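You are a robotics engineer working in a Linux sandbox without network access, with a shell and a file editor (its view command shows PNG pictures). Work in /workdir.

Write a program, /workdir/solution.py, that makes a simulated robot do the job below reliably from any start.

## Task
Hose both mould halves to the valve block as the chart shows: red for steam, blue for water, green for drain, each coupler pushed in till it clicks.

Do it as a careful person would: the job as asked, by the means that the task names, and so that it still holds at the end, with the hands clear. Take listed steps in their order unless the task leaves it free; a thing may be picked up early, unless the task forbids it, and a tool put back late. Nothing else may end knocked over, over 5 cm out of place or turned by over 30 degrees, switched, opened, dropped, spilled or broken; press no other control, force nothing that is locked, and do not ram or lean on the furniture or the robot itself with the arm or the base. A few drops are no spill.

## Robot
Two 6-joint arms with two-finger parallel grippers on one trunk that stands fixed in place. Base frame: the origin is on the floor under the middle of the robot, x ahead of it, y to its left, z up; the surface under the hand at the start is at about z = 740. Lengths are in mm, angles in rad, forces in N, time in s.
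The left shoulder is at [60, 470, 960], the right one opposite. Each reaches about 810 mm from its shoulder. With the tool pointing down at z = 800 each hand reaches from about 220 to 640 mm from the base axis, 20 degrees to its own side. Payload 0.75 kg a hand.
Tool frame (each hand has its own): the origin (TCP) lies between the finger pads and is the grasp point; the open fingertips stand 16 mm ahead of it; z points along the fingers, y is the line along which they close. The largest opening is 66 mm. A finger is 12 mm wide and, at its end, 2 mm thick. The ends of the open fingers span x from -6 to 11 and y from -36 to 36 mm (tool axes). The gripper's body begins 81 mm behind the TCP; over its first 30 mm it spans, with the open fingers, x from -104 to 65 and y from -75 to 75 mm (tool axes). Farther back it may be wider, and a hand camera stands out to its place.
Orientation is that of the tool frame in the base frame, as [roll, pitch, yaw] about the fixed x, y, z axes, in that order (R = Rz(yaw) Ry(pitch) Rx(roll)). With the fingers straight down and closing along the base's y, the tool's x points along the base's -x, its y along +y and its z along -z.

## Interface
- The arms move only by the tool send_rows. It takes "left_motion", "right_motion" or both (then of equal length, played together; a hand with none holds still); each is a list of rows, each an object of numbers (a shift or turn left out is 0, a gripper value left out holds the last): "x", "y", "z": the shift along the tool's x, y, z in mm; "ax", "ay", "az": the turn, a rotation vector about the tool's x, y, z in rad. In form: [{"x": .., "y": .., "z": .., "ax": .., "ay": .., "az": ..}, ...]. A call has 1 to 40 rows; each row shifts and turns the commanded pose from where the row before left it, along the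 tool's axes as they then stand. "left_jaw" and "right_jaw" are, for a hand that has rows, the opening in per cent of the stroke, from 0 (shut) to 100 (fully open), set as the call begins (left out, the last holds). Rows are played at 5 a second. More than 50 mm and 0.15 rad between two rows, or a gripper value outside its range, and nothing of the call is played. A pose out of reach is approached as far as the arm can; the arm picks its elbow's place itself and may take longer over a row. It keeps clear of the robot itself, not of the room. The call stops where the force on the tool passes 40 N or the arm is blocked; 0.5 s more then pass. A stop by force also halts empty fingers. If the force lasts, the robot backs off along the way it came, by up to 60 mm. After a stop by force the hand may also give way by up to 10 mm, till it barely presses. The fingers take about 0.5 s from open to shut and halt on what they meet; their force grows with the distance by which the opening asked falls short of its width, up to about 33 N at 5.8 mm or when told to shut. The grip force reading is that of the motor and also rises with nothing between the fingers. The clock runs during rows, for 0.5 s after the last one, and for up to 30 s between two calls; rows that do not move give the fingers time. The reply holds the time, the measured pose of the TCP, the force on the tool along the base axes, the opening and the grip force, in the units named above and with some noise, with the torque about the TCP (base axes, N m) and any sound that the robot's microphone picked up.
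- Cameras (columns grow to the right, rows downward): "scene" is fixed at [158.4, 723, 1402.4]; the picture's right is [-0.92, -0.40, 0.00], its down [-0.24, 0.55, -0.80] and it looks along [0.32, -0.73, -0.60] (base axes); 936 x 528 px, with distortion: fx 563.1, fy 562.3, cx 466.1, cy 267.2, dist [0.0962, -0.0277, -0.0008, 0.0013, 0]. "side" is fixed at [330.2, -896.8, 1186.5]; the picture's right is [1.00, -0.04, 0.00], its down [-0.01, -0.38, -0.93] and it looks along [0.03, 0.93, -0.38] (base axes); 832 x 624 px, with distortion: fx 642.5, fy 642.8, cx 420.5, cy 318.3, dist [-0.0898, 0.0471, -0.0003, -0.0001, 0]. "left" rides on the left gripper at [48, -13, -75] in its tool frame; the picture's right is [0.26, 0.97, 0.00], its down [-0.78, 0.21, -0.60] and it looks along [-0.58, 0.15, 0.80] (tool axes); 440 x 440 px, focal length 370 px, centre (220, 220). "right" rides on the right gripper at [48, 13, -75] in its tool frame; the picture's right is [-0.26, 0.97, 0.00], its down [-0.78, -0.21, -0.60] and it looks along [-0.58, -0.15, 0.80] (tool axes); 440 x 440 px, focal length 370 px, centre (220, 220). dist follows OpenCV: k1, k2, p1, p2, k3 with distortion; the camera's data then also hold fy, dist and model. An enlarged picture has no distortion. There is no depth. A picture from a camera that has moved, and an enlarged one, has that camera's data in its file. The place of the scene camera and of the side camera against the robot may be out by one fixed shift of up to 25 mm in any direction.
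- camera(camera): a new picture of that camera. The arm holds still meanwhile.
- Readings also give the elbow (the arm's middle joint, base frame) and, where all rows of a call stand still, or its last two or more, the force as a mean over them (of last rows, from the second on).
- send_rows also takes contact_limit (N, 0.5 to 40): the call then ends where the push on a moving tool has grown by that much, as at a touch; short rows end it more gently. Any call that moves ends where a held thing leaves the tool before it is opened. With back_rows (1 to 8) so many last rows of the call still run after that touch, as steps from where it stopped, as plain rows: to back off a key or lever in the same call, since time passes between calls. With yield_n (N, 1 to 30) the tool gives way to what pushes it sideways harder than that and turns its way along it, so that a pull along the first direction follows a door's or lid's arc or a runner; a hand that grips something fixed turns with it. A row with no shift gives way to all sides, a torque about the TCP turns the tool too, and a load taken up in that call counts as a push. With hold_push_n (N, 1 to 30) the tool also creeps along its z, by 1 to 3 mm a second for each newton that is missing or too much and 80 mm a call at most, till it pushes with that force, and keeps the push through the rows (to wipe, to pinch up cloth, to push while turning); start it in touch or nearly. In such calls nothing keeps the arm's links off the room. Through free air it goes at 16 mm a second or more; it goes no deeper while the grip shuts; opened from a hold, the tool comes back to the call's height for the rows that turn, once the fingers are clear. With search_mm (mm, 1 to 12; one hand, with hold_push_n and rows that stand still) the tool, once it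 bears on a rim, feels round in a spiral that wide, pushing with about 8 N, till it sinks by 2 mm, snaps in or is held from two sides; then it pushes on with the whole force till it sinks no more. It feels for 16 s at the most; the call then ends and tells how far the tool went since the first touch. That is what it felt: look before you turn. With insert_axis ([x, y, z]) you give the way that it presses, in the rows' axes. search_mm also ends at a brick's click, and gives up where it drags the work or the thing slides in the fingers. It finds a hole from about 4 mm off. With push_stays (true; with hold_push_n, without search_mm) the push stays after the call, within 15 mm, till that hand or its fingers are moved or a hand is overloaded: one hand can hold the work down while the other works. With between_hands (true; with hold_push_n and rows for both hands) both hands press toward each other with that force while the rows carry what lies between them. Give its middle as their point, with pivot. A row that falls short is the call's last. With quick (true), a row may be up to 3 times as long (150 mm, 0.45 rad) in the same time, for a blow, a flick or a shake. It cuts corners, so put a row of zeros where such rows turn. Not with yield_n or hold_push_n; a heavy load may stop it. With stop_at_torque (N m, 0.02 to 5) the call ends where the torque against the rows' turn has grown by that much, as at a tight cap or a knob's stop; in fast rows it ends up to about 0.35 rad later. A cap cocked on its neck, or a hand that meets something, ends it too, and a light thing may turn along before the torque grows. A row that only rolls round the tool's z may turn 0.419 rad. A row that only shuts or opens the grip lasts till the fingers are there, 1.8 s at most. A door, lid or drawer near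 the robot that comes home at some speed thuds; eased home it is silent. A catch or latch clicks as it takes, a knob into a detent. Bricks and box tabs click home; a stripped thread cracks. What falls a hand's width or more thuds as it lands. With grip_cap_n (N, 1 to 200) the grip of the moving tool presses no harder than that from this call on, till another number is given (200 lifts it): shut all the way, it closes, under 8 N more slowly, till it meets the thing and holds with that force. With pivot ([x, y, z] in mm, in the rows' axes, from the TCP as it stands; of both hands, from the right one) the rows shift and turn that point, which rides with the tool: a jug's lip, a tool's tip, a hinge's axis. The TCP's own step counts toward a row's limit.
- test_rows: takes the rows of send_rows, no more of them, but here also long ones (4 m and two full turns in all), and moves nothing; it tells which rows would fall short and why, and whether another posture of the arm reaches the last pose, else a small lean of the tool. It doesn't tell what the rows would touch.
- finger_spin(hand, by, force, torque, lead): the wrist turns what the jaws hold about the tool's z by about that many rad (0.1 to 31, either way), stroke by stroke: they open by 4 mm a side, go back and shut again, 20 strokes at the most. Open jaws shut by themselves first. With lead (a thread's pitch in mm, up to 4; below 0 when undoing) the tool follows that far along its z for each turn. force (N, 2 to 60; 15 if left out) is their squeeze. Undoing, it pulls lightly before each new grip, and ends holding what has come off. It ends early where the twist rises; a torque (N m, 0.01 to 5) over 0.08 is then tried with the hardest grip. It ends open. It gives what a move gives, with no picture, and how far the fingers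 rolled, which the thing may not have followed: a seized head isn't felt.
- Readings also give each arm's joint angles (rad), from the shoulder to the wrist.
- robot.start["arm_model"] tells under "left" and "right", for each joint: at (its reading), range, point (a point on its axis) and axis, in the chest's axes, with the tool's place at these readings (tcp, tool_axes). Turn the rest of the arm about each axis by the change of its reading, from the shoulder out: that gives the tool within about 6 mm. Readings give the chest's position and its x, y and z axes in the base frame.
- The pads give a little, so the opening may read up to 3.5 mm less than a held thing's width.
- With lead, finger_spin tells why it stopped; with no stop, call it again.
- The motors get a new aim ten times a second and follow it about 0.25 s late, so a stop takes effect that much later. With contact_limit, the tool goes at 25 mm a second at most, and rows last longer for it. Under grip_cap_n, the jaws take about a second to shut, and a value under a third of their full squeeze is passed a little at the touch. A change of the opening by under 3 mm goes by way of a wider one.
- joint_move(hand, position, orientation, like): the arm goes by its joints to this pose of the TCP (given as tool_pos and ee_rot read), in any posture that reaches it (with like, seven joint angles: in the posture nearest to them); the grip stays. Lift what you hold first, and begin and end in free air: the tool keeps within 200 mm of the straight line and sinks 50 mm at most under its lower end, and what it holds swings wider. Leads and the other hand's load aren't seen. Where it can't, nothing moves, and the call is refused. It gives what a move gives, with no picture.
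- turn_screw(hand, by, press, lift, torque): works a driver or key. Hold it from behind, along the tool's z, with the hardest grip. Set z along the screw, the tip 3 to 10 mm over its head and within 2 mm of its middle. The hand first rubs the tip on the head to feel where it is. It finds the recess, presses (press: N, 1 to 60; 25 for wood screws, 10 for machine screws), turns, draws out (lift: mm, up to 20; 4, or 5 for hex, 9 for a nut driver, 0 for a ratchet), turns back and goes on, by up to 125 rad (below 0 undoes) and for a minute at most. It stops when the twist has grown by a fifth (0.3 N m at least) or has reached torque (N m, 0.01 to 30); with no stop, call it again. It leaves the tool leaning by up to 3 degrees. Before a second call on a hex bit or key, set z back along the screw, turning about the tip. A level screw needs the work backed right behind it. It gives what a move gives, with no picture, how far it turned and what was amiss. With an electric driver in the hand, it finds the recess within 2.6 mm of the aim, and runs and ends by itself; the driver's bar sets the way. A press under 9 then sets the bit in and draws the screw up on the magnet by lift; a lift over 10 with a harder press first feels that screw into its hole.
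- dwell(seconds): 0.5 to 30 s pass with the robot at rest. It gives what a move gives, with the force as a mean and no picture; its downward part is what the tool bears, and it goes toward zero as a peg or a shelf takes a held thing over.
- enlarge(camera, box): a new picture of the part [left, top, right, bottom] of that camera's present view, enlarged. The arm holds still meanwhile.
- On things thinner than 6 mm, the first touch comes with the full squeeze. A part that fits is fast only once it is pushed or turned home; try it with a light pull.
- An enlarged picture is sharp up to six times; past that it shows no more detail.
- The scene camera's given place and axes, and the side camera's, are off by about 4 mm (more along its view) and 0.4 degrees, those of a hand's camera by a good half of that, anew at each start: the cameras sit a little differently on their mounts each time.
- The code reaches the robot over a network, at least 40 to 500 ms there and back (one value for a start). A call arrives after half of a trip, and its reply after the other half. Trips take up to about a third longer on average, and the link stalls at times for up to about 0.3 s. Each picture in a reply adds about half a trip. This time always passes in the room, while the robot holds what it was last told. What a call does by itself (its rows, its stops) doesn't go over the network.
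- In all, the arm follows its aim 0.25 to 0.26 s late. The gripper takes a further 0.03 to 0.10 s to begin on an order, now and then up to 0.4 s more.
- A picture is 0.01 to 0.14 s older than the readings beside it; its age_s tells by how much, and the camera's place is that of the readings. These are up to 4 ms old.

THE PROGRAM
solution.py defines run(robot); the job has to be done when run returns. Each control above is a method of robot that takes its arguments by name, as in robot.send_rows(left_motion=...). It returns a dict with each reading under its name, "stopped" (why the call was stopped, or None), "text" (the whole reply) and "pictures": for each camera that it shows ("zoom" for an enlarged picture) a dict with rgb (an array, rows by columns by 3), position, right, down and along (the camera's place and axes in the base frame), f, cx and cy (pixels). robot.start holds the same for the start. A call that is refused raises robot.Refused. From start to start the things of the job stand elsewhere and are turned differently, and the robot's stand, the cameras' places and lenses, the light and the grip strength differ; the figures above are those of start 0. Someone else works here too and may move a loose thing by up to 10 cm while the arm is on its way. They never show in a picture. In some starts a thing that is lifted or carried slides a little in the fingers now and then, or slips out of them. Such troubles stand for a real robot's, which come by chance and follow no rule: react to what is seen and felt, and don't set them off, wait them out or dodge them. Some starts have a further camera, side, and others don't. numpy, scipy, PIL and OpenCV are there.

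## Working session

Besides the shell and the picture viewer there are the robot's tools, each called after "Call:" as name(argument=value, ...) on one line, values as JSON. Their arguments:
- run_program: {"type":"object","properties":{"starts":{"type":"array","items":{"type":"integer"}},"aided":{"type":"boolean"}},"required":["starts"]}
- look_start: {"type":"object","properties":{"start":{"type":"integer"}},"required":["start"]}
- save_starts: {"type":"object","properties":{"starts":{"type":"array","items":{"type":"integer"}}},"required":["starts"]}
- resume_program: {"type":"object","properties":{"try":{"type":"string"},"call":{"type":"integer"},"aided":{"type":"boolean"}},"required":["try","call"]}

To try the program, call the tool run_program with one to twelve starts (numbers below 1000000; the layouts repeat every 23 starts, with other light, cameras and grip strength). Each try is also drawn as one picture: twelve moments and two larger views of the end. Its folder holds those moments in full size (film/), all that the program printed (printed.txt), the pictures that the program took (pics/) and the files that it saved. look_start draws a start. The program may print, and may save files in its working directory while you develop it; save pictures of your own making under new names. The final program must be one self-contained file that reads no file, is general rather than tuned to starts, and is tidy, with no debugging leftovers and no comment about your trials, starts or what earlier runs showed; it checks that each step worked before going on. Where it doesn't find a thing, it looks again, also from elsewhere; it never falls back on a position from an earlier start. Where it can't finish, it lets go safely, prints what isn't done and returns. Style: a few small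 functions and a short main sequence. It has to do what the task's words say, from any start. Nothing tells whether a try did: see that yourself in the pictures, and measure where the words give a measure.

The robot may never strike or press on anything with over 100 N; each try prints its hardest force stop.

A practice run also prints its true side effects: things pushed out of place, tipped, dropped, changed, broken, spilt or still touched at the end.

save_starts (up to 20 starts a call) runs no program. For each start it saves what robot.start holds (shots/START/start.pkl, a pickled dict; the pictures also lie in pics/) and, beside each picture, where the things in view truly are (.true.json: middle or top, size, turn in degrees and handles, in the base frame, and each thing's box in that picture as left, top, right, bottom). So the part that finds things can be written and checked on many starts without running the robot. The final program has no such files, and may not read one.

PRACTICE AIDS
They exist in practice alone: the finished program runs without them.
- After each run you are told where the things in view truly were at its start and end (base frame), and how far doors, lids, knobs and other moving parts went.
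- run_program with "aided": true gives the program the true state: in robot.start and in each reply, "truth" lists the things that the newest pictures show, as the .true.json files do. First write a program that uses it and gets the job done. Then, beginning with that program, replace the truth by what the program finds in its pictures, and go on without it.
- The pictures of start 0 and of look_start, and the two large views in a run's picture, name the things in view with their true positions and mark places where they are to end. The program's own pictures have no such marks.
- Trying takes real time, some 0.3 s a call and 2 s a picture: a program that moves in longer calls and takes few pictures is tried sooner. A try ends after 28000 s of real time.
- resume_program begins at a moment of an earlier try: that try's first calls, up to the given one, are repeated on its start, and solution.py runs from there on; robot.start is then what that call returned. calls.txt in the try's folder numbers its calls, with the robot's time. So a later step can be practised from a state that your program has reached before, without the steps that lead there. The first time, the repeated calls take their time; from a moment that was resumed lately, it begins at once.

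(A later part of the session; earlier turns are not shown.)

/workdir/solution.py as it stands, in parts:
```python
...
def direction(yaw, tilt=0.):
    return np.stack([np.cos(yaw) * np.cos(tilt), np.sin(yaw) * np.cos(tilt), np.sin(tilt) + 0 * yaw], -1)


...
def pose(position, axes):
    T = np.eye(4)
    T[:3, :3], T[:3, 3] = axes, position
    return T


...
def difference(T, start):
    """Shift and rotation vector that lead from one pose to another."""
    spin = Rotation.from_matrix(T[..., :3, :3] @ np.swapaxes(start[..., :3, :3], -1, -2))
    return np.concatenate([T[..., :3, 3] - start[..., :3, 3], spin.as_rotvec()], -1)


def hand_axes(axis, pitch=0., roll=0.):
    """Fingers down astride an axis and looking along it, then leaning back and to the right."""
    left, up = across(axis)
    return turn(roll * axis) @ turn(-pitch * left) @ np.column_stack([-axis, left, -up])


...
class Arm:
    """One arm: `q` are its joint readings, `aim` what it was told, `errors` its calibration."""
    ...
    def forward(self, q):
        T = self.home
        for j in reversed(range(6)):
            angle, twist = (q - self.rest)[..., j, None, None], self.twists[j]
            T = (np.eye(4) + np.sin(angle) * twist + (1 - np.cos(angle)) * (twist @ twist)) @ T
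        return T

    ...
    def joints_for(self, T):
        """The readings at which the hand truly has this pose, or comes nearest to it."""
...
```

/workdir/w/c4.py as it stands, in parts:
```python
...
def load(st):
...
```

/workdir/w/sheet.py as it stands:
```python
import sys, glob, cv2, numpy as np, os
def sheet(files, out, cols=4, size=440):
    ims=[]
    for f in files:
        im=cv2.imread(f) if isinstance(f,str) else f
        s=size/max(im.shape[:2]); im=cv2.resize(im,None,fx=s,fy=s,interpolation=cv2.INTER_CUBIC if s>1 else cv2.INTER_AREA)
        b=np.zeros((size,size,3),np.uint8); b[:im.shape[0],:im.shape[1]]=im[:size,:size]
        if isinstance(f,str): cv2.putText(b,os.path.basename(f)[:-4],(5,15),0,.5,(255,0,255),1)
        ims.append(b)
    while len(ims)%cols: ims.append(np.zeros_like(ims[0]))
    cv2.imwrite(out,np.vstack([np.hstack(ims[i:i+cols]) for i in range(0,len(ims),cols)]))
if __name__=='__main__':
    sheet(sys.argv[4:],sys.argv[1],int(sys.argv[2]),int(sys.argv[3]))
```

View /workdir/w/s.jpg

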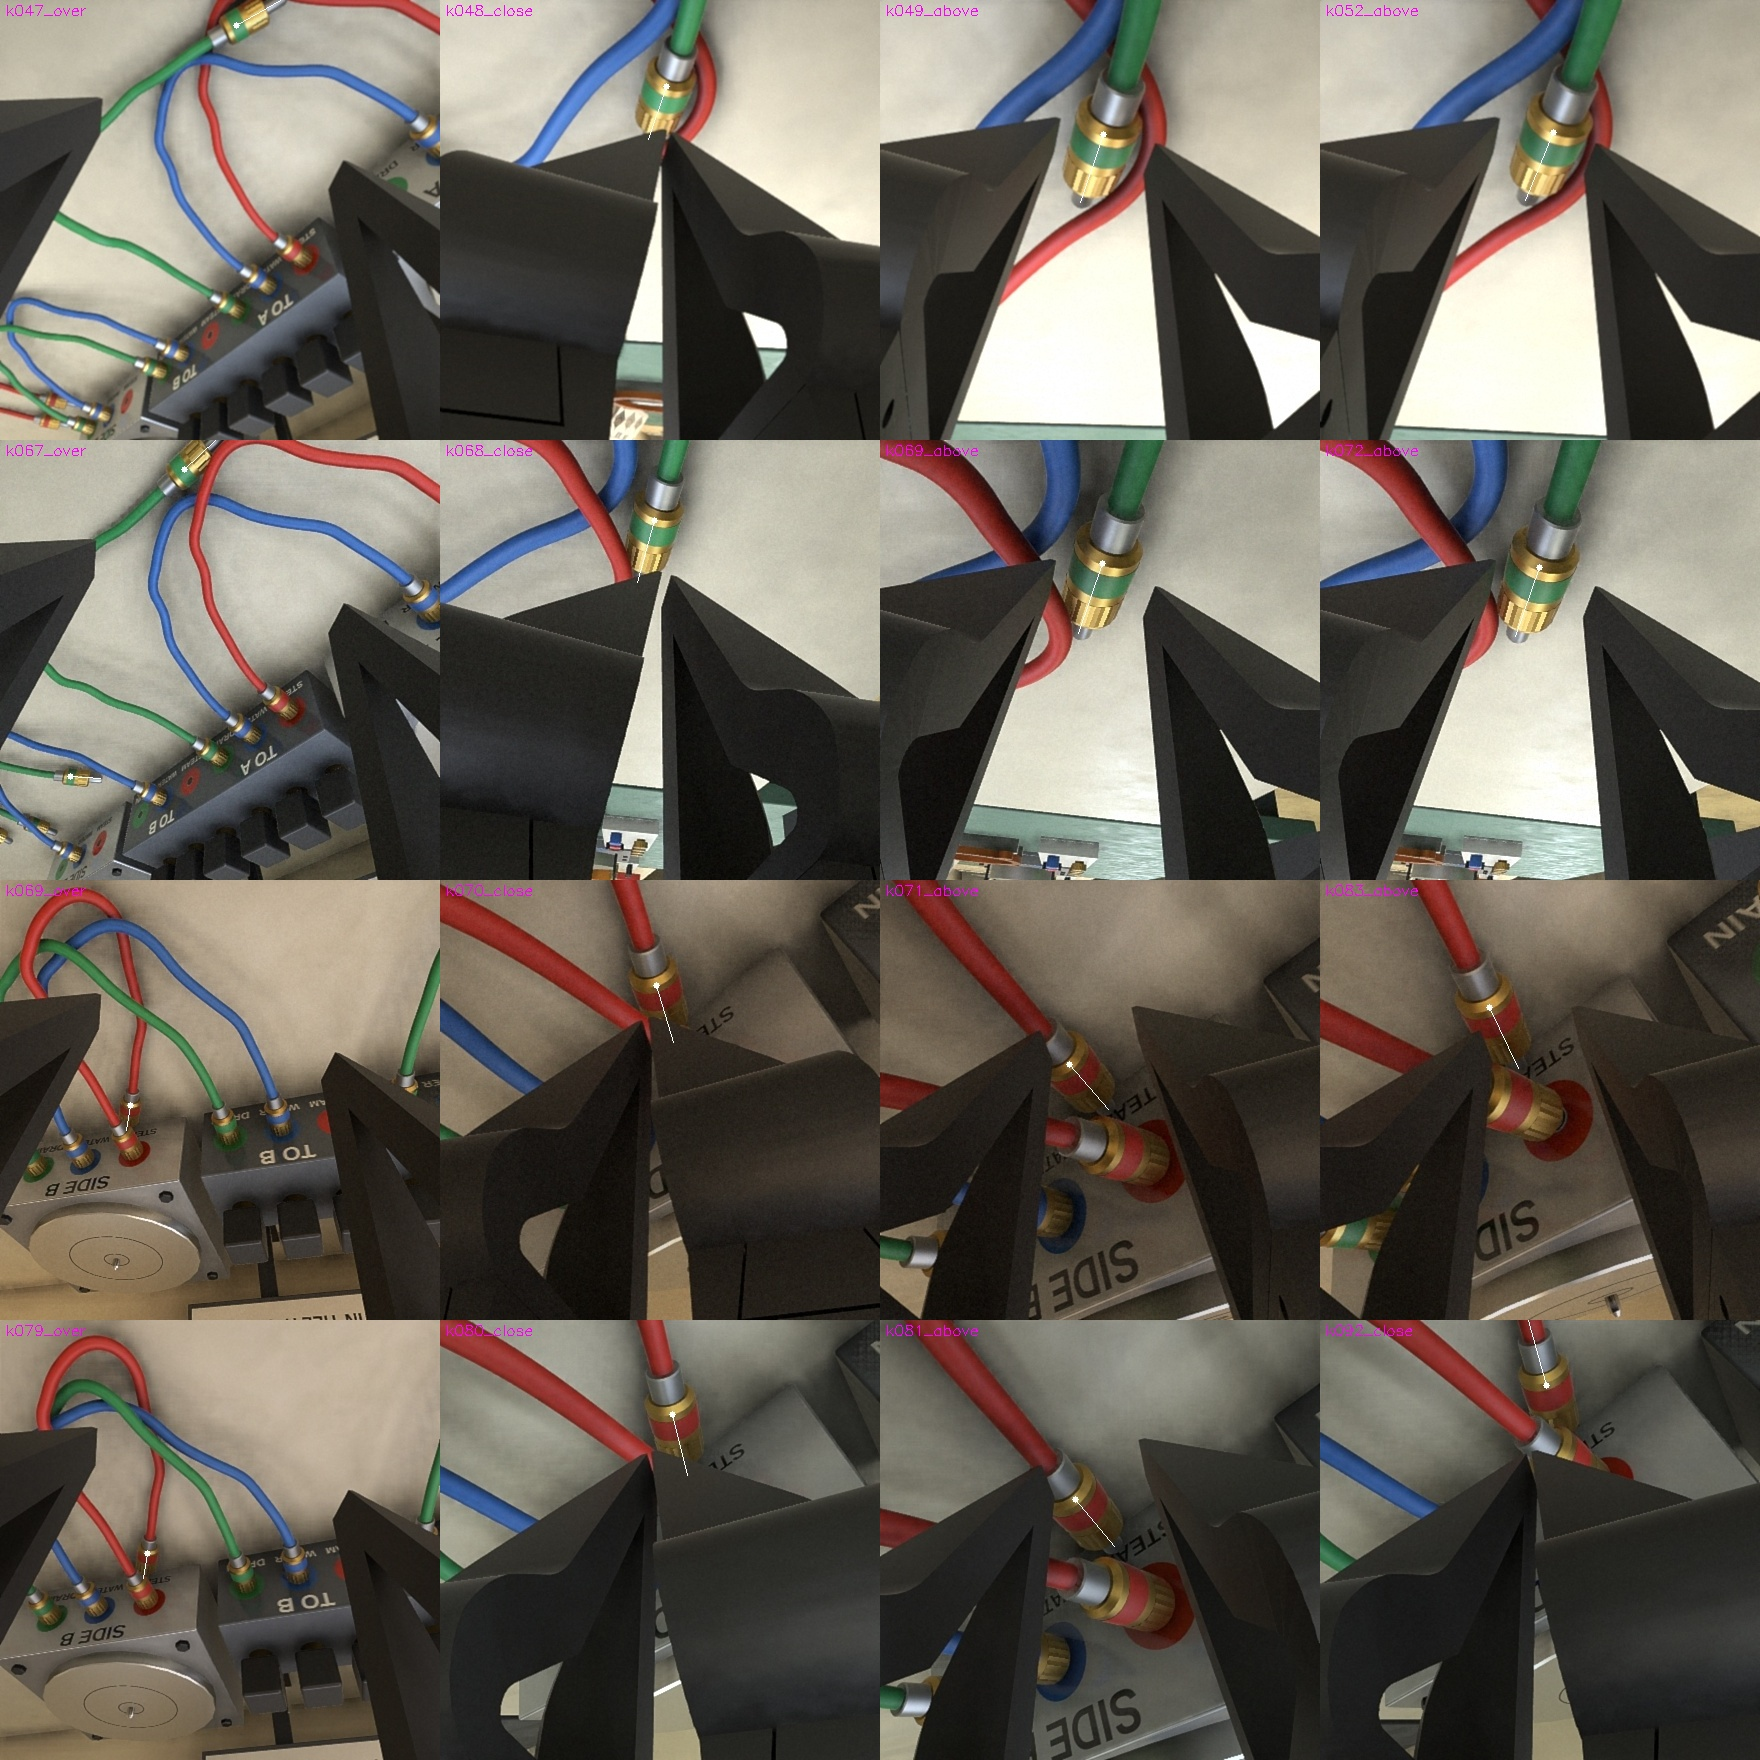

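View /workdir/w/s2.jpg

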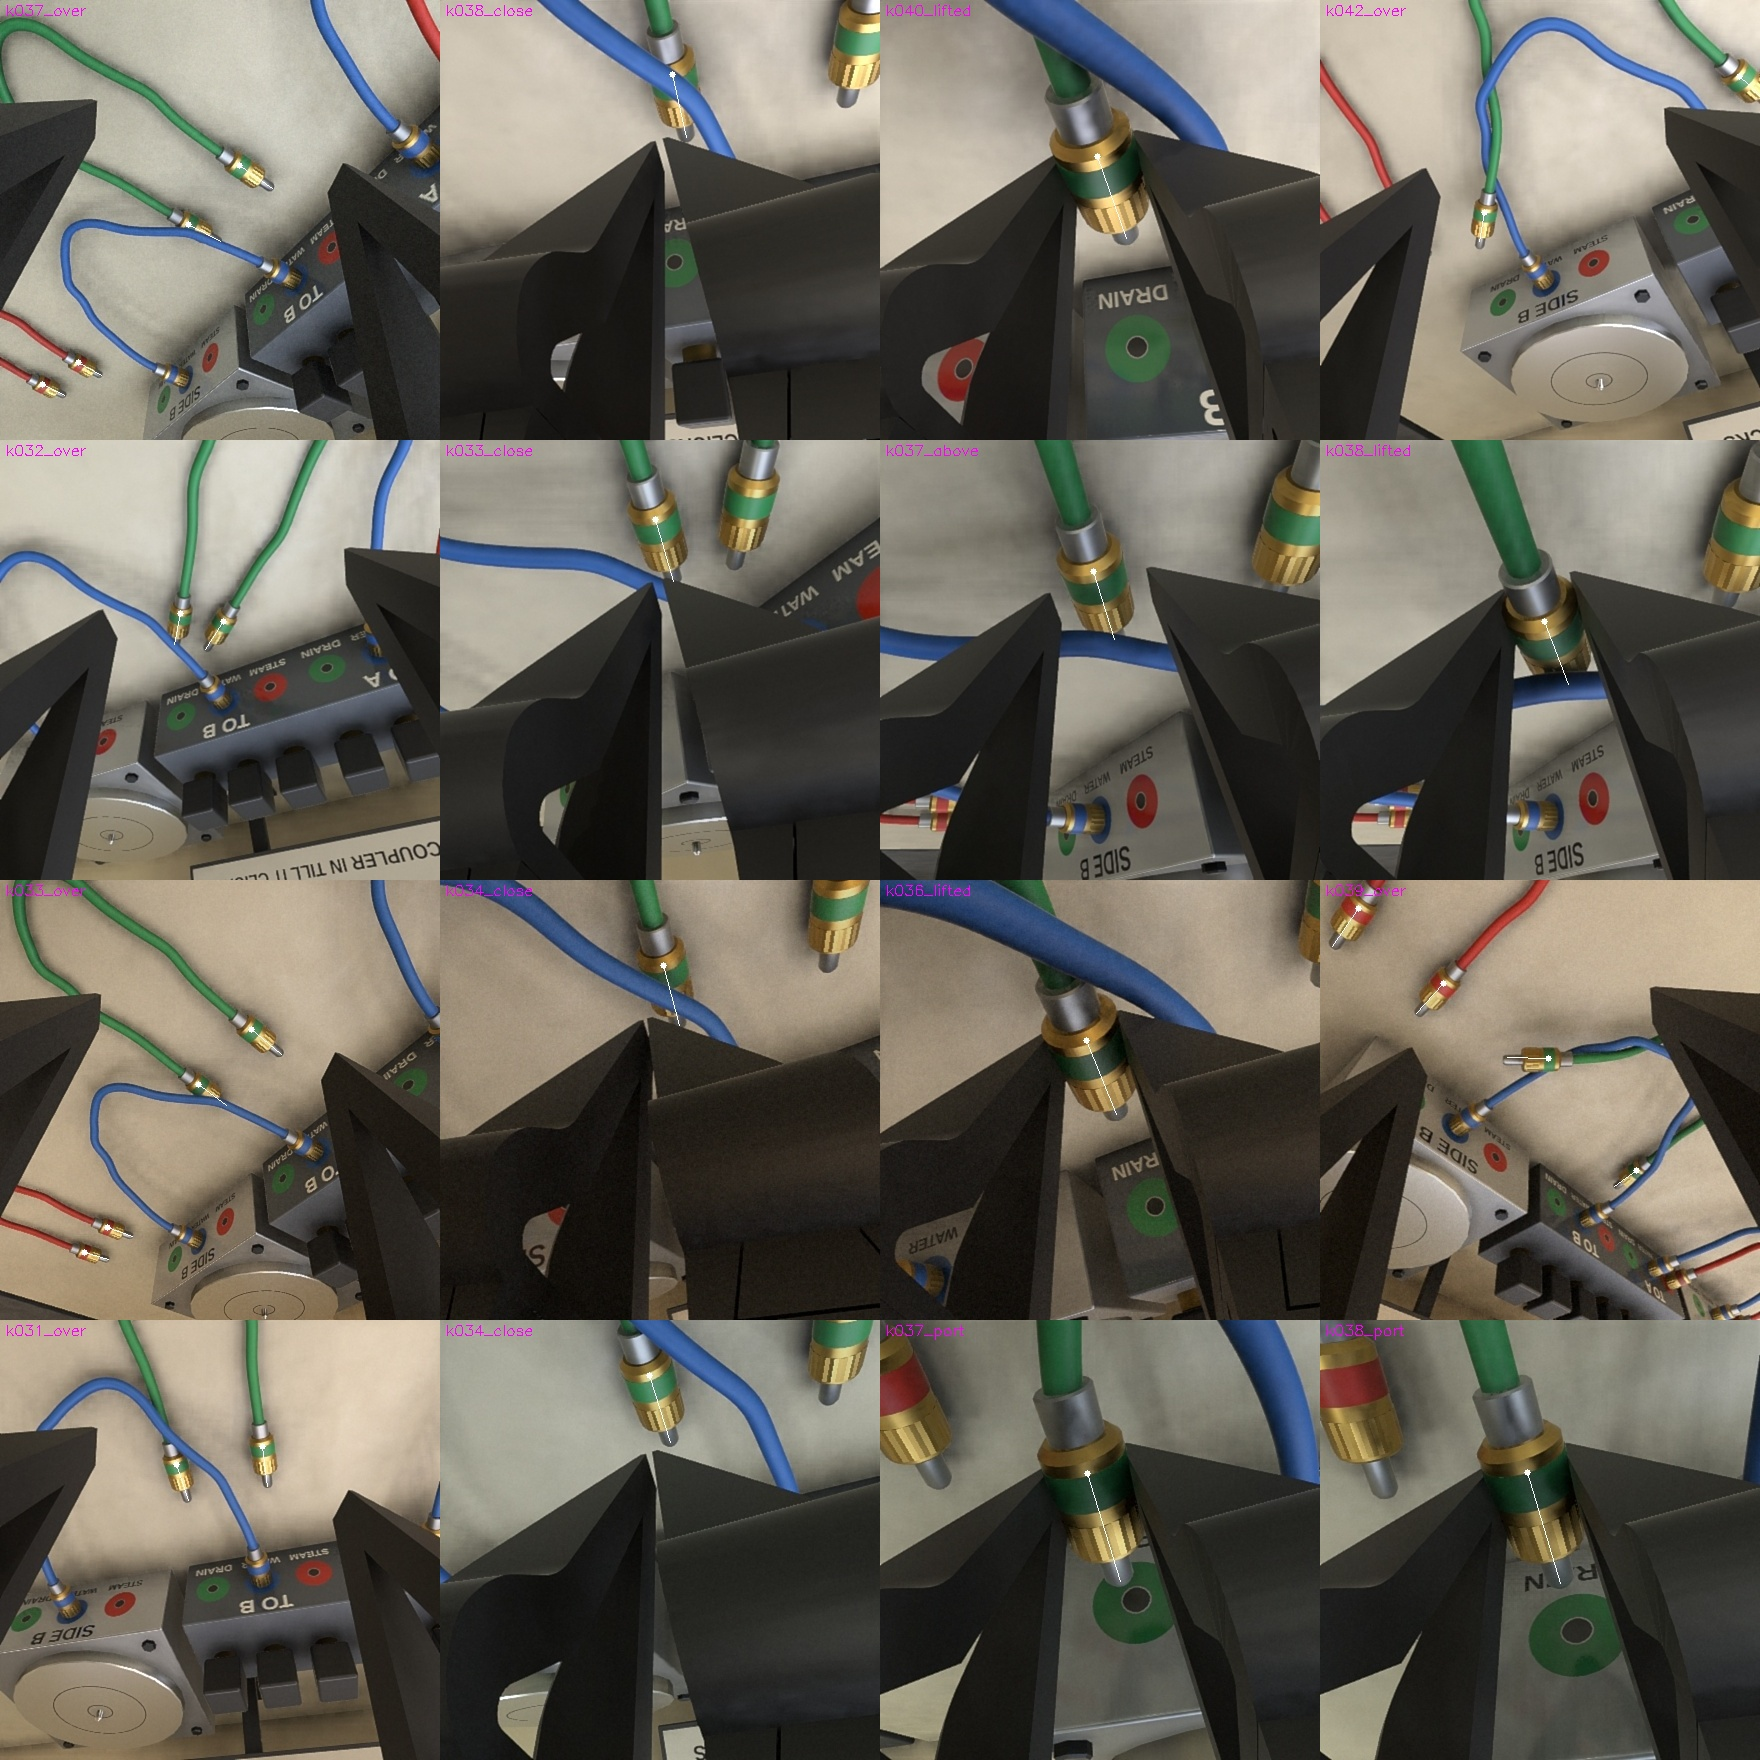

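View /workdir/w/lay.png

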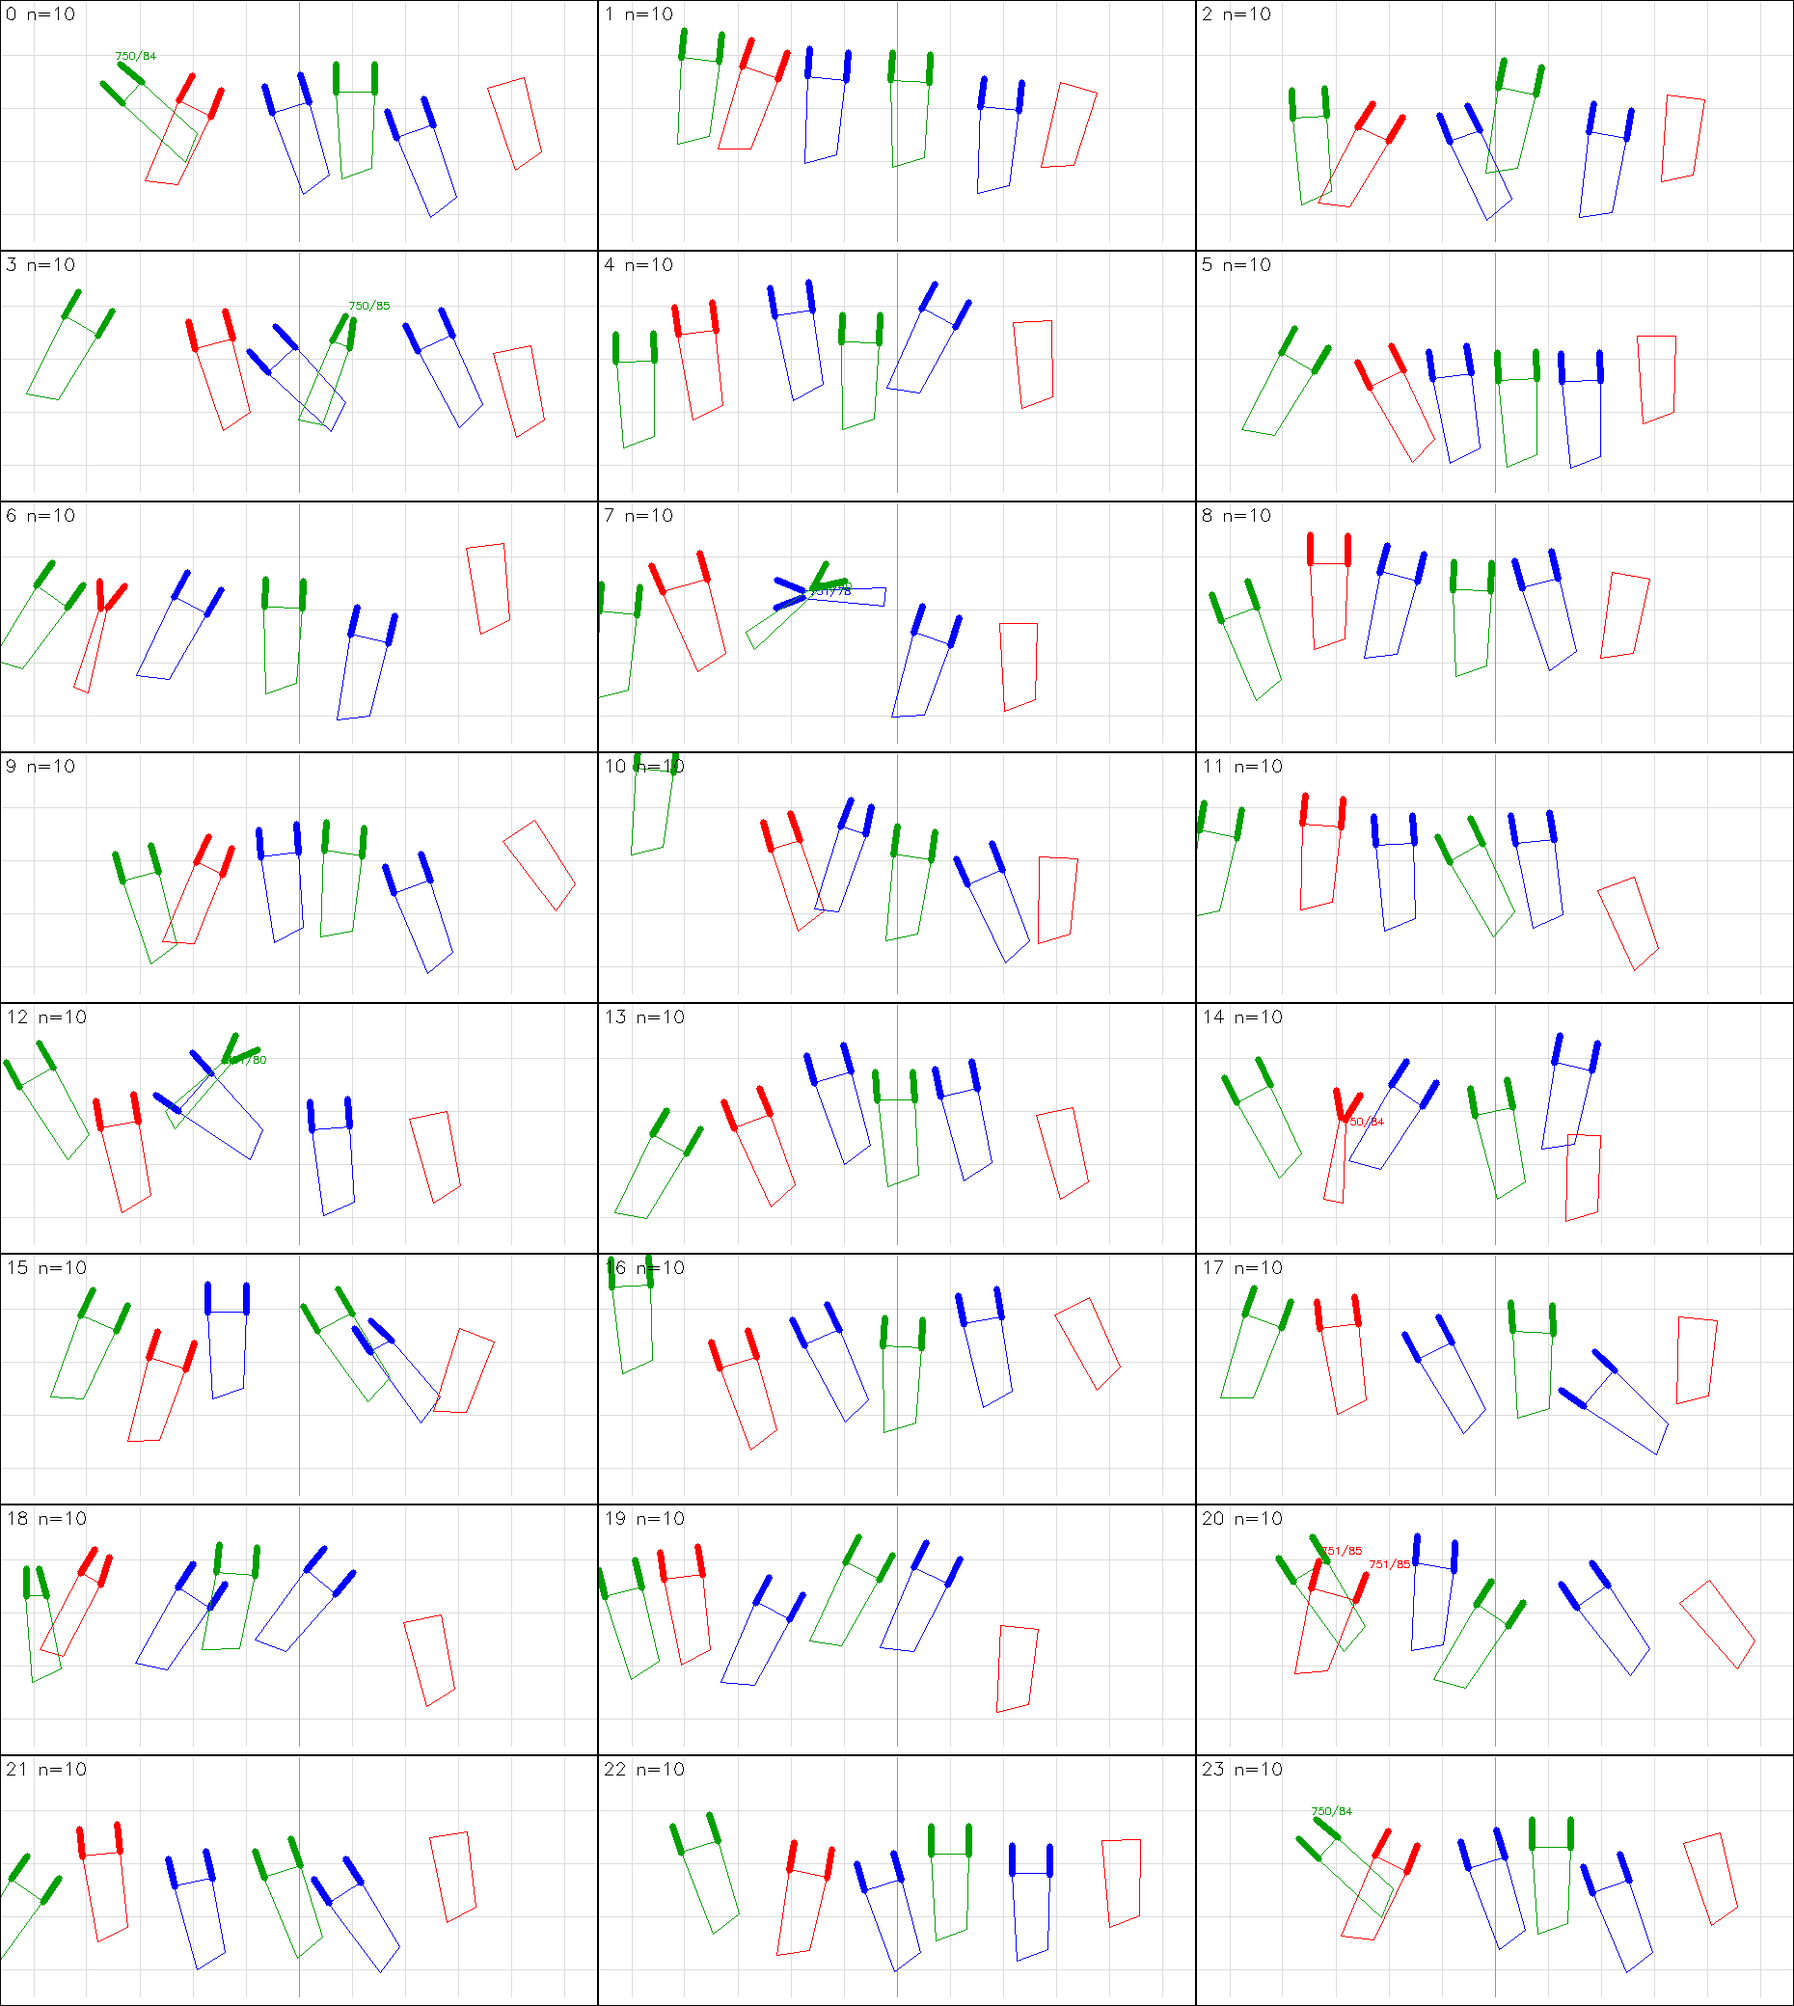

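```bash
cd /workdir && ls runs/015_start3/film runs/015_start3/pics | head -50; cat w/mock.py | head -150
```

```text
runs/015_start3/film:
00_0s.png
01_25s.png
02_46s.png
03_69s.png
04_91s.png
05_116s.png
06_146s.png
07_181s.png
08_228s.png
09_282s.png
10_349s.png
11_412s.png

runs/015_start3/pics:
000_left.json
000_left.png
000_right.json
000_right.png
000_scene.json
000_scene.png
000_side.json
000_side.png
002_left.json
002_left.png
003_right.json
003_right.png
005_left.json
005_left.png
006_right.json
006_right.png
009_left.json
009_left.png
010_right.json
010_right.png
012_left.json
012_left.png
013_right.json
013_right.png
016_left.json
016_left.png
017_right.json
017_right.png
019_left.json
019_left.png
020_right.json
020_right.png
024_left.json
024_left.png
026_left.json
# crude stand-in for the robot, only to catch programming errors: python3 w/mock.py seed [chaos]
import sys, os, pickle, time, importlib.util, numpy as np, cv2
from scipy.spatial.transform import Rotation as Ro
os.chdir('/workdir/w/mock')
spec=importlib.util.spec_from_file_location('S','/workdir/solution.py'); S=importlib.util.module_from_spec(spec); spec.loader.exec_module(S)
seed=int(sys.argv[1]); chaos=float(sys.argv[2]) if len(sys.argv)>2 else 0; rng=np.random.default_rng(seed)
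COL={1:(200,40,40),2:(40,90,200),3:(40,140,70),4:(210,160,60),0:(150,150,150),9:(20,20,20)}
class R:
    class Refused(Exception): pass
    def __init__(s):
        s.start=pickle.load(open('/workdir/shots/0/start.pkl','rb'))
        s.A={k:S.Arm(s,k) for k in('left','right')}; s.q={k:a.q.copy() for k,a in s.A.items()}; s.aim=dict(s.q); s.w={k:66. for k in s.A}; s.held={k:None for k in s.A}
        s.lay=np.r_[rng.choice([519,570]),rng.uniform(-20,140),0,np.zeros(6)]; s.P,s.X=S.port_places(s.lay); s.t=0; s.C=[]
        for c,y in((3,350),(1,210),(2,70),(3,-70),(2,-210),(1,-350)):
            yaw=rng.uniform(-.5,.5) if rng.random()>chaos else rng.uniform(-3,3); ax=S.direction(yaw); m=np.array([s.lay[0]-rng.uniform(70,120),s.lay[1]+y+rng.uniform(-20,20),749.5])
            for k in(1,-1): s.C.append(dict(c=c,at=m+k*36*S.across(ax)[0],ax=ax,port=None))
        s.start={**s.start,**s.read(''),'pictures':{k:s.camera(camera=k)['pictures'][k] for k in s.A}}
    def read(s,text,stopped=None):
        r=dict(text=text,stopped=stopped,t=round(s.t,1))
        for k,a in s.A.items():
            T=a.forward(s.q[k]); r[k+'_tool_pos']=T[:3,3].tolist(); r[k+'_ee_rot']=Ro.from_matrix(T[:3,:3]).as_euler('xyz').tolist(); r[k+'_joint angles']=np.insert(s.q[k],2,0).tolist(); r[k+'_width']=s.w[k]; r[k+'_force']=[0.,0,0]
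        return r
    def camera(s,camera):
        T=s.A[camera].camera_pose(s.q[camera]); im=np.full((880,880,3),215,np.uint8); polys=[]
        an=np.linspace(0,2*np.pi,33)
        for p,c in zip(s.P,S.PORT_COLOUR):
            for r,cc,d in((15.5,c,0),(5,9,.1)): polys.append((1e4-d,p+r*np.c_[0*an,np.cos(an),np.sin(an)],cc))
        for C in s.C:
            l,u=S.across(C['ax']); ring=np.cos(an)[:,None]*l+np.sin(an)[:,None]*u
            for a,b,r,cc in((-70,-20,5,C['c']),(-20,-8,6.5,0),(-8,-4.5,9.4,4),(-4.5,4.5,9.5,C['c']),(4.5,19,9.5,4),(19,35.5 if C['port'] is None else 20,3.5,0)):
                A_,B_=C['at']+a*C['ax']+r*ring,C['at']+b*C['ax']+r*ring; d=np.linalg.norm(C['at']-T[:3,3])+(a+b)/200*np.sign((C['at']-T[:3,3])@C['ax'])
                for i in range(32):
                    if (ring[i]+ring[i+1])@(T[:3,3]-A_[i])>0: polys.append((d,np.array([A_[i],A_[i+1],B_[i+1],B_[i]]),cc))
                if (T[:3,3]-A_[0])@C['ax']<0: polys.append((d,A_,cc))
        for _,P,cc in sorted(polys,key=lambda x:-x[0]):
            v=(P-T[:3,3])@T[:3,:3]
            if v[:,2].min()>20: cv2.fillConvexPoly(im,np.int32((v[:,:2]/v[:,2:]*740+439.5)*16),COL[cc],cv2.LINE_8,4)
        s.t+=.3
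        return dict(pictures={camera:dict(rgb=cv2.resize(im,(440,440),interpolation=cv2.INTER_AREA),position=T[:3,3],right=T[:3,0],down=T[:3,1],along=T[:3,2],f=370,cx=220,cy=220)})
    def send_rows(s,**kw):
        text=''; stopped=None
        for k,a in s.A.items():
            rows=kw.get(k+'_motion')
            if not rows: continue
            assert len(rows)<=40; s.t+=.2*len(rows)+.6; T=a.forward(s.aim[k]); jaw=kw.get(k+'_jaw')
            if jaw is not None:
                s.w[k]=jaw*.66; H=a.forward(s.q[k])
                if jaw>30: s.held[k]=None
                if jaw==0:
                    for C in s.C:
                        if np.linalg.norm(C['at']+4*C['ax']-(H@[0,0,8,1])[:3])<9: s.held[k]=(C,(C['at']-H[:3,3])@H[:3,:3]*[1,0,1],C['ax']@H[:3,:3]); s.w[k]=17.5
                for C in s.C:
                    if C['port'] is None and not any(h and h[0] is C for h in s.held.values()): C['at'][2]=749.5; C['ax']=S.unit(C['ax']*[1,1,0])
            inport=None; h=s.held[k]
            if h:
                d=h[0]['at']+35.5*h[0]['ax']-s.P; i=np.linalg.norm(d[:,1:],axis=1).argmin()
                if d[i,0]>1 and np.linalg.norm(d[i,1:])<3: inport=i
            q=s.q[k]
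            for r in rows:
                v=np.array([r.get(x,0) for x in('x','y','z','ax','ay','az')]); assert np.linalg.norm(v[:3])<=50 and np.linalg.norm(v[3:])<=.15,v
                T=T@S.pose(v[:3],S.turn(v[3:])); s.aim[k]=a.inverse(T,s.aim[k]); q=np.clip(q,s.aim[k]-.012,s.aim[k]+.012)
            if inport is not None:
                F=np.linalg.solve(a.jacobian(s.q[k]).T,(s.aim[k]-s.q[k])*S.STIFFNESS*1000)[0]; depth=d[inport,0]; to=None
                if F>35 and h[0]['port'] is None and rng.random()>chaos: to=15; text='heard: snap'; h[0]['port']=inport
                elif F>-5 or h[0]['port'] is not None: to=max(depth,9)
                elif np.linalg.norm((T-a.forward(s.q[k]))[1:3,3])>8: to=depth-3
                if to: q=a.inverse(S.shifted(a.forward(s.q[k]),[to-depth,0,0]),s.q[k])
            s.q[k]=q; H=a.forward(q)
            if h:
                h[0]['at'],h[0]['ax']=H[:3,:3]@h[1]+H[:3,3],H[:3,:3]@h[2]
                if inport is None and rng.random()<chaos/10: s.held[k]=None; s.w[k]=0; stopped='left'
            if rng.random()<chaos/20: stopped='force'
            if stopped: s.aim[k]=q
        return s.read(text,stopped)
r=R(); t=time.time(); S.run(r); print('\nports',sorted(int(C['port']) for C in r.C if C['port'] is not None),'colours ok',all(C['port'] is None or S.PORT_COLOUR[C['port']]==C['c'] for C in r.C),'robot t',round(r.t),'real',round(time.time()-t))
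```

```bash
cd /workdir && python3 w/sheet.py w/s.jpg 2 900 runs/015_start3/pics/000_scene.png runs/015_start3/film/11_412s.png runs/015_start7/pics/000_scene.png runs/015_start7/film/11*.png; python3 - <<E
import cv2
im=cv2.imread('/workdir/w/s.jpg'); import numpy as np
cv2.imwrite('/workdir/w/s.jpg',np.vstack([im[:520],im[900:1420]]))
E
```

```text
(no output)
```

View /workdir/w/s.jpg

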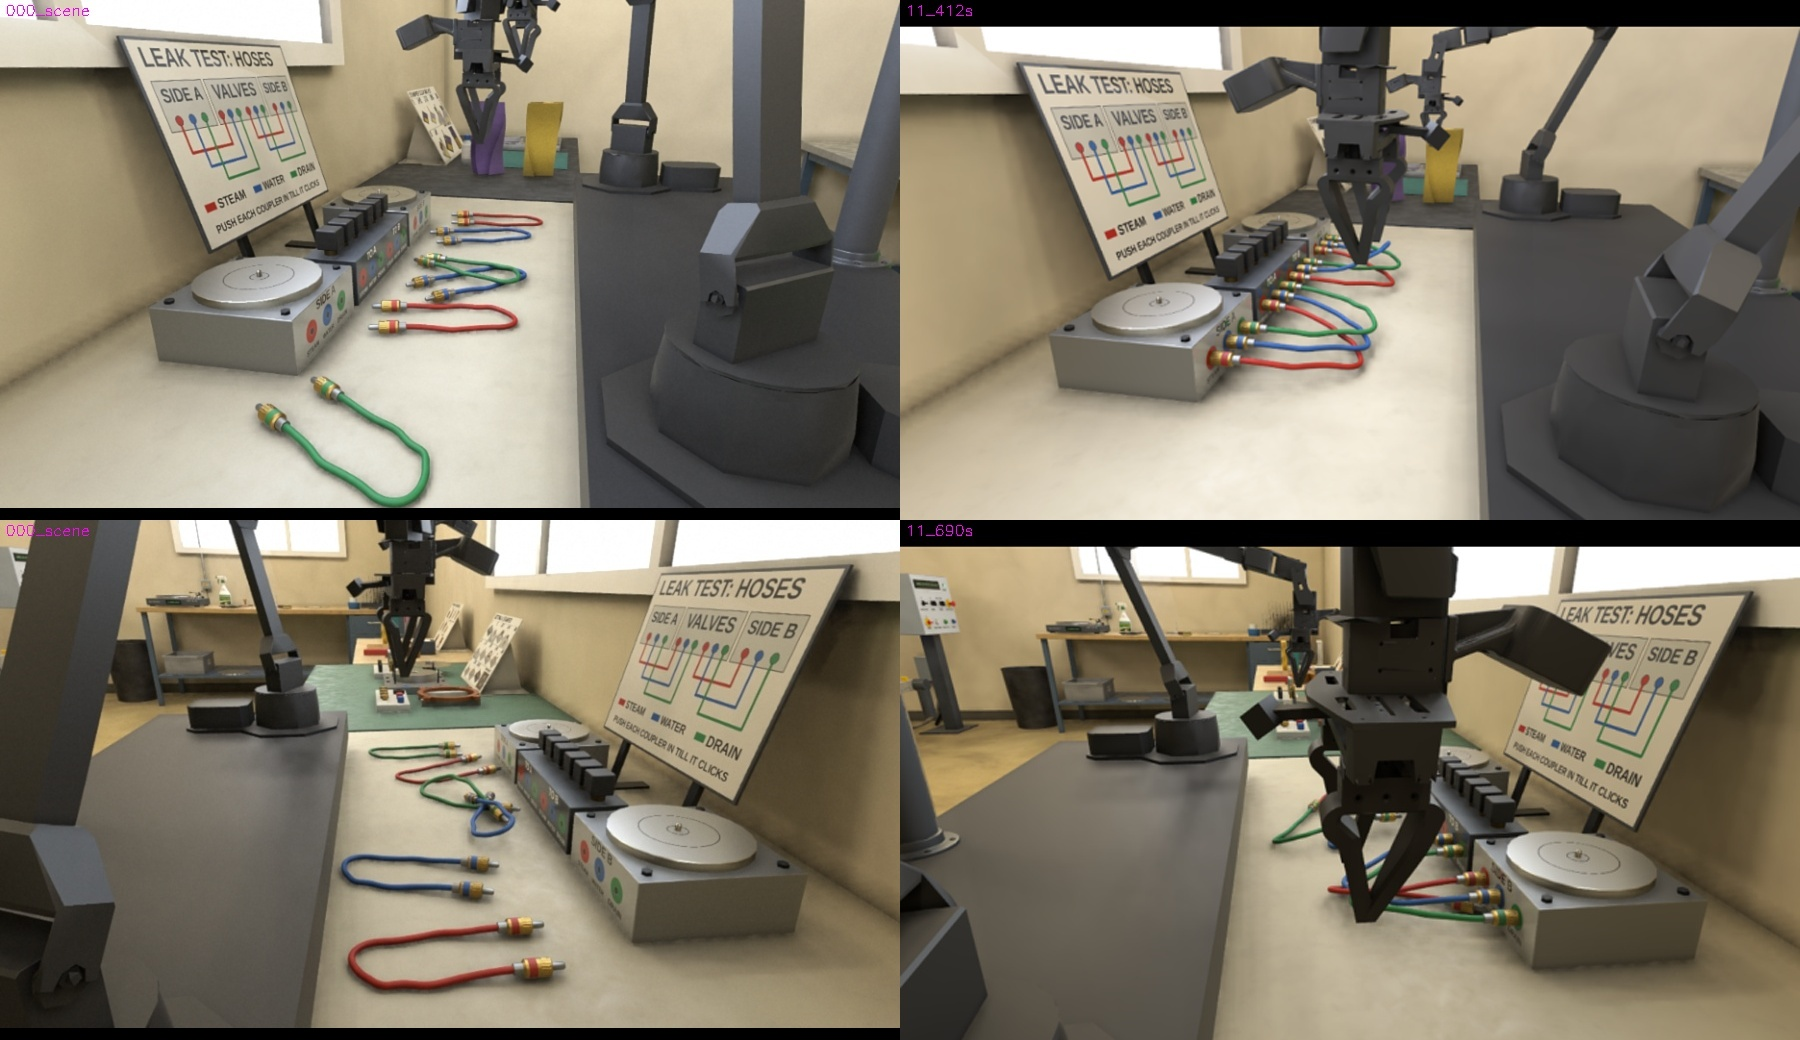

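```bash
cd /workdir && cat > w/t5.py <<'E'
import pickle, numpy as np, importlib.util, os, glob, json
os.chdir('/workdir/w/mock')
spec=importlib.util.spec_from_file_location('S','/workdir/solution.py'); S=importlib.util.module_from_spec(spec); spec.loader.exec_module(S)
class R: pass
r=R(); r.start=pickle.load(open('/workdir/shots/0/start.pkl','rb'))
m=r.start['arm_model']['left']; print(m['range']); print(m['point']); print(m['axis']); print(m['at'])
a=S.Arm(r,'left')
for x in (190,220,250,300):
  for pitch in (0,-.3,-.5):
    T=S.pose([x,470,752],S.hand_axes(S.direction(0),pitch)); q=a.joints_for(T); print(x,pitch,q, S.difference(a.forward(q),T).round(1))
for s in range(23):
    st=pickle.load(open('/workdir/shots/%d/start.pkl'%s,'rb')); print(s, st['chest position'], np.round(st['arm_model']['left']['point'][1]), end=' | ')
E
python3 w/t5.py; python3 -c "
import json; d=json.load(open('/workdir/shots/3/pics/000_scene.true.json')); 
for t in (d if isinstance(d,list) else d.get('things',d)): print(t)
" | cut -c1-400 | head -30
```

```text
[[-3.05433, 3.05433], [-1.81514, 1.22173], [0.0, 0.0], [0.03491, 3.10669], [-3.05433, 3.05433], [-1.8326, 2.19911], [-3.05433, 3.05433]]
[[60.0, 470.0, -48.1], [60.0, 470.0, 0.0], [60.0, 470.0, 0.0], [133.3, 339.8, 266.9], [230.6, 166.7, 290.6], [279.3, 80.2, 302.4], [278.1, 82.3, 197.7]]
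[[0.0, 0.0, -1.0], [0.8715, 0.4904, 0.0], [0.0, 0.0, 0.0], [0.8715, 0.4904, 0.0], [-0.4869, 0.8654, -0.1184], [0.8715, 0.4903, -0.0005], [0.012, -0.0202, 0.9997]]
[1.05819, 0.31433, 0.0, 1.13778, 0.00052, 1.71287, 1.05418]
190 0 [-0.    0.13  2.9  -0.    0.11  0.  ] [ 0.  0.  0.  0. -0.  0.]
190 -0.3 [-0.    0.24  2.7  -0.    0.5  -0.  ] [ 0.  0.  0.  0. -0.  0.]
190 -0.5 [-0.    0.36  2.57 -0.    0.72 -0.  ] [-0.  0.  0. -0.  0. -0.]
220 0 [-0.    0.16  2.8  -0.    0.18 -0.  ] [0. 0. 0. 0. 0. 0.]
220 -0.3 [-0.    0.28  2.6  -0.    0.57 -0.  ] [0. 0. 0. 0. 0. 0.]
220 -0.5 [-0.    0.39  2.46 -0.    0.79 -0.  ] [ 0. -0. -0.  0.  0.  0.]
250 0 [-0.    0.2   2.7  -0.    0.25 -0.  ] [ 0.  0.  0.  0. -0.  0.]
250 -0.3 [-0.    0.32  2.49 -0.    0.63 -0.  ] [ 0. -0.  0.  0. -0. -0.]
250 -0.5 [-0.    0.43  2.35 -0.    0.86 -0.  ] [ 0. -0.  0. -0. -0. -0.]
300 0 [-0.    0.27  2.52 -0.    0.35 -0.  ] [ 0. -0.  0.  0. -0.  0.]
300 -0.3 [-0.    0.4   2.3  -0.    0.74 -0.  ] [-0. -0.  0.  0. -0.  0.]
300 -0.5 [-0.    0.51  2.16 -0.    0.98 -0.  ] [ 0. -0. -0. -0.  0. -0.]
0 [0.1, -0.0, 960.0] [ 60. 470.   0.] | 1 [-0.0, -0.1, 959.9] [ 60. 470.   0.] | 2 [-0.1, 0.1, 960.0] [ 60. 470.   0.] | 3 [-0.1, 0.0, 960.1] [ 60. 470.   0.] | 4 [-0.1, -0.1, 960.0] [ 60. 470.   0.] | 5 [0.1, 0.1, 960.0] [ 60. 470.   0.] | 6 [0.1, 0.1, 960.2] [ 60. 470.   0.] | 7 [-0.1, -0.1, 959.9] [ 60. 470.   0.] | 8 [-0.0, -0.2, 960.2] [ 60. 470.   0.] | 9 [0.1, -0.1, 960.0] [ 60. 470.   0.] | 10 [-0.2, 0.1, 960.0] [ 60. 470.   0.] | 11 [-0.2, 0.1, 960.0] [ 60. 470.   0.] | 12 [0.1, 0.1, 959.9] [ 60. 470.   0.] | 13 [0.0, -0.1, 960.1] [ 60. 470.   0.] | 14 [-0.1, 0.0, 960.0] [ 60. 470.   0.] | 15 [-0.0, -0.1, 959.9] [ 60. 470.   0.] | 16 [-0.1, 0.0, 959.9] [ 60. 470.   0.] | 17 [-0.1, 0.1, 960.0] [ 60. 470.   0.]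 | 18 [-0.1, -0.1, 959.8] [ 60. 470.   0.] | 19 [0.2, 0.1, 960.0] [ 60. 470.   0.] | 20 [-0.1, -0.1, 960.1] [ 60. 470.   0.] | 21 [0.0, 0.0, 960.0] [ 60. 470.   0.] | 22 [-0.1, -0.2, 959.9] [ 60. 470.   0.] | {'name': 'green hose', 'centre': [385.0, 454.0, 745.0], 'corners': [[323.0, 453.0, 744.0], [445.0, 379.0, 749.0], [481.0, 441.0, 749.0], [334.0, 514.0, 744.0]], 'top_z': 749.0, 'box': [292, 408, 447, 529]}
{'name': 'green coupler', 'centre': [503.0, 429.0, 749.0], 'size': [19.0, 19.0, 55.0], 'yaw': -120.0, 'tilt': 90, 'foot_top_z': [740.0, 759.0], 'box': [265, 419, 302, 450]}
{'name': 'green coupler', 'centre': [467.0, 366.0, 749.0], 'size': [19.0, 19.0, 55.0], 'yaw': -120.0, 'tilt': 90, 'foot_top_z': [740.0, 759.0], 'box': [323, 391, 359, 418]}
{'name': 'red hose', 'centre': [343.0, 137.0, 745.0], 'corners': [[265.0, 143.0, 744.0], [300.0, 92.0, 744.0], [439.0, 126.0, 749.0], [420.0, 195.0, 749.0]], 'top_z': 749.0, 'box': [422, 315, 539, 346]}
{'name': 'red coupler', 'centre': [445.0, 202.0, 749.0], 'size': [19.0, 19.0, 55.0], 'yaw': -75.0, 'tilt': 90, 'foot_top_z': [740.0, 759.0], 'box': [383, 333, 423, 347]}
{'name': 'red coupler', 'centre': [464.0, 132.0, 749.0], 'size': [19.0, 19.0, 55.0], 'yaw': -75.0, 'tilt': 90, 'foot_top_z': [740.0, 759.0], 'box': [386, 311, 423, 325]}
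{'name': 'blue hose', 'centre': [334.0, -29.0, 745.0], 'corners': [[263.0, -61.0, 744.0], [318.0, -89.0, 744.0], [423.0, 7.0, 749.0], [375.0, 59.0, 749.0]], 'top_z': 749.0, 'box': [452, 277, 548, 307]}
{'name': 'blue coupler', 'centre': [394.0, 76.0, 749.0], 'size': [19.0, 19.0, 55.0], 'yaw': -47.0, 'tilt': 90, 'foot_top_z': [740.0, 759.0], 'box': [441, 300, 474, 315]}
{'name': 'blue coupler', 'centre': [442.0, 25.0, 749.0], 'size': [19.0, 19.0, 55.0], 'yaw': -46.0, 'tilt': 90, 'foot_top_z': [740.0, 759.0], 'box': [422, 286, 452, 300]}
{'name': 'green hose', 'centre': [345.0, -49.0, 753.0], 'corners': [[276.0, -45.0, 754.0], [421.0, -95.0, 751.0], [435.0, -63.0, 752.0], [285.0, 1.0, 754.0]], 'top_z': 754.0, 'box': [452, 267, 542, 295]}
{'name': 'green coupler', 'centre': [458.0, -75.0, 750.0], 'size': [19.0, 19.0, 55.0], 'yaw': -118.0, 'tilt': 85, 'foot_top_z': [739.0, 762.0], 'box': [430, 266, 455, 278]}
{'name': 'green coupler', 'centre': [447.0, -99.0, 750.0], 'size': [19.0, 19.0, 55.0], 'yaw': -99.0, 'tilt': 87, 'foot_top_z': [739.0, 761.0], 'box': [437, 263, 464, 274]}
{'name': 'blue hose', 'centre': [350.0, -294.0, 745.0], 'corners': [[271.0, -302.0, 744.0], [315.0, -346.0, 744.0], [446.0, -289.0, 749.0], [416.0, -224.0, 749.0]], 'top_z': 749.0, 'box': [472, 237, 552, 252]}
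{'name': 'blue coupler', 'centre': [439.0, -213.0, 749.0], 'size': [19.0, 19.0, 55.0], 'yaw': -65.0, 'tilt': 90, 'foot_top_z': [740.0, 759.0], 'box': [454, 246, 481, 256]}
{'name': 'blue coupler', 'centre': [469.0, -279.0, 749.0], 'size': [19.0, 19.0, 55.0], 'yaw': -65.0, 'tilt': 90, 'foot_top_z': [740.0, 759.0], 'box': [447, 236, 473, 246]}
{'name': 'red hose', 'centre': [331.0, -420.0, 745.0], 'corners': [[253.0, -410.0, 744.0], [285.0, -462.0, 744.0], [426.0, -438.0, 749.0], [411.0, -367.0, 749.0]], 'top_z': 749.0, 'box': [492, 221, 564, 236]}
```

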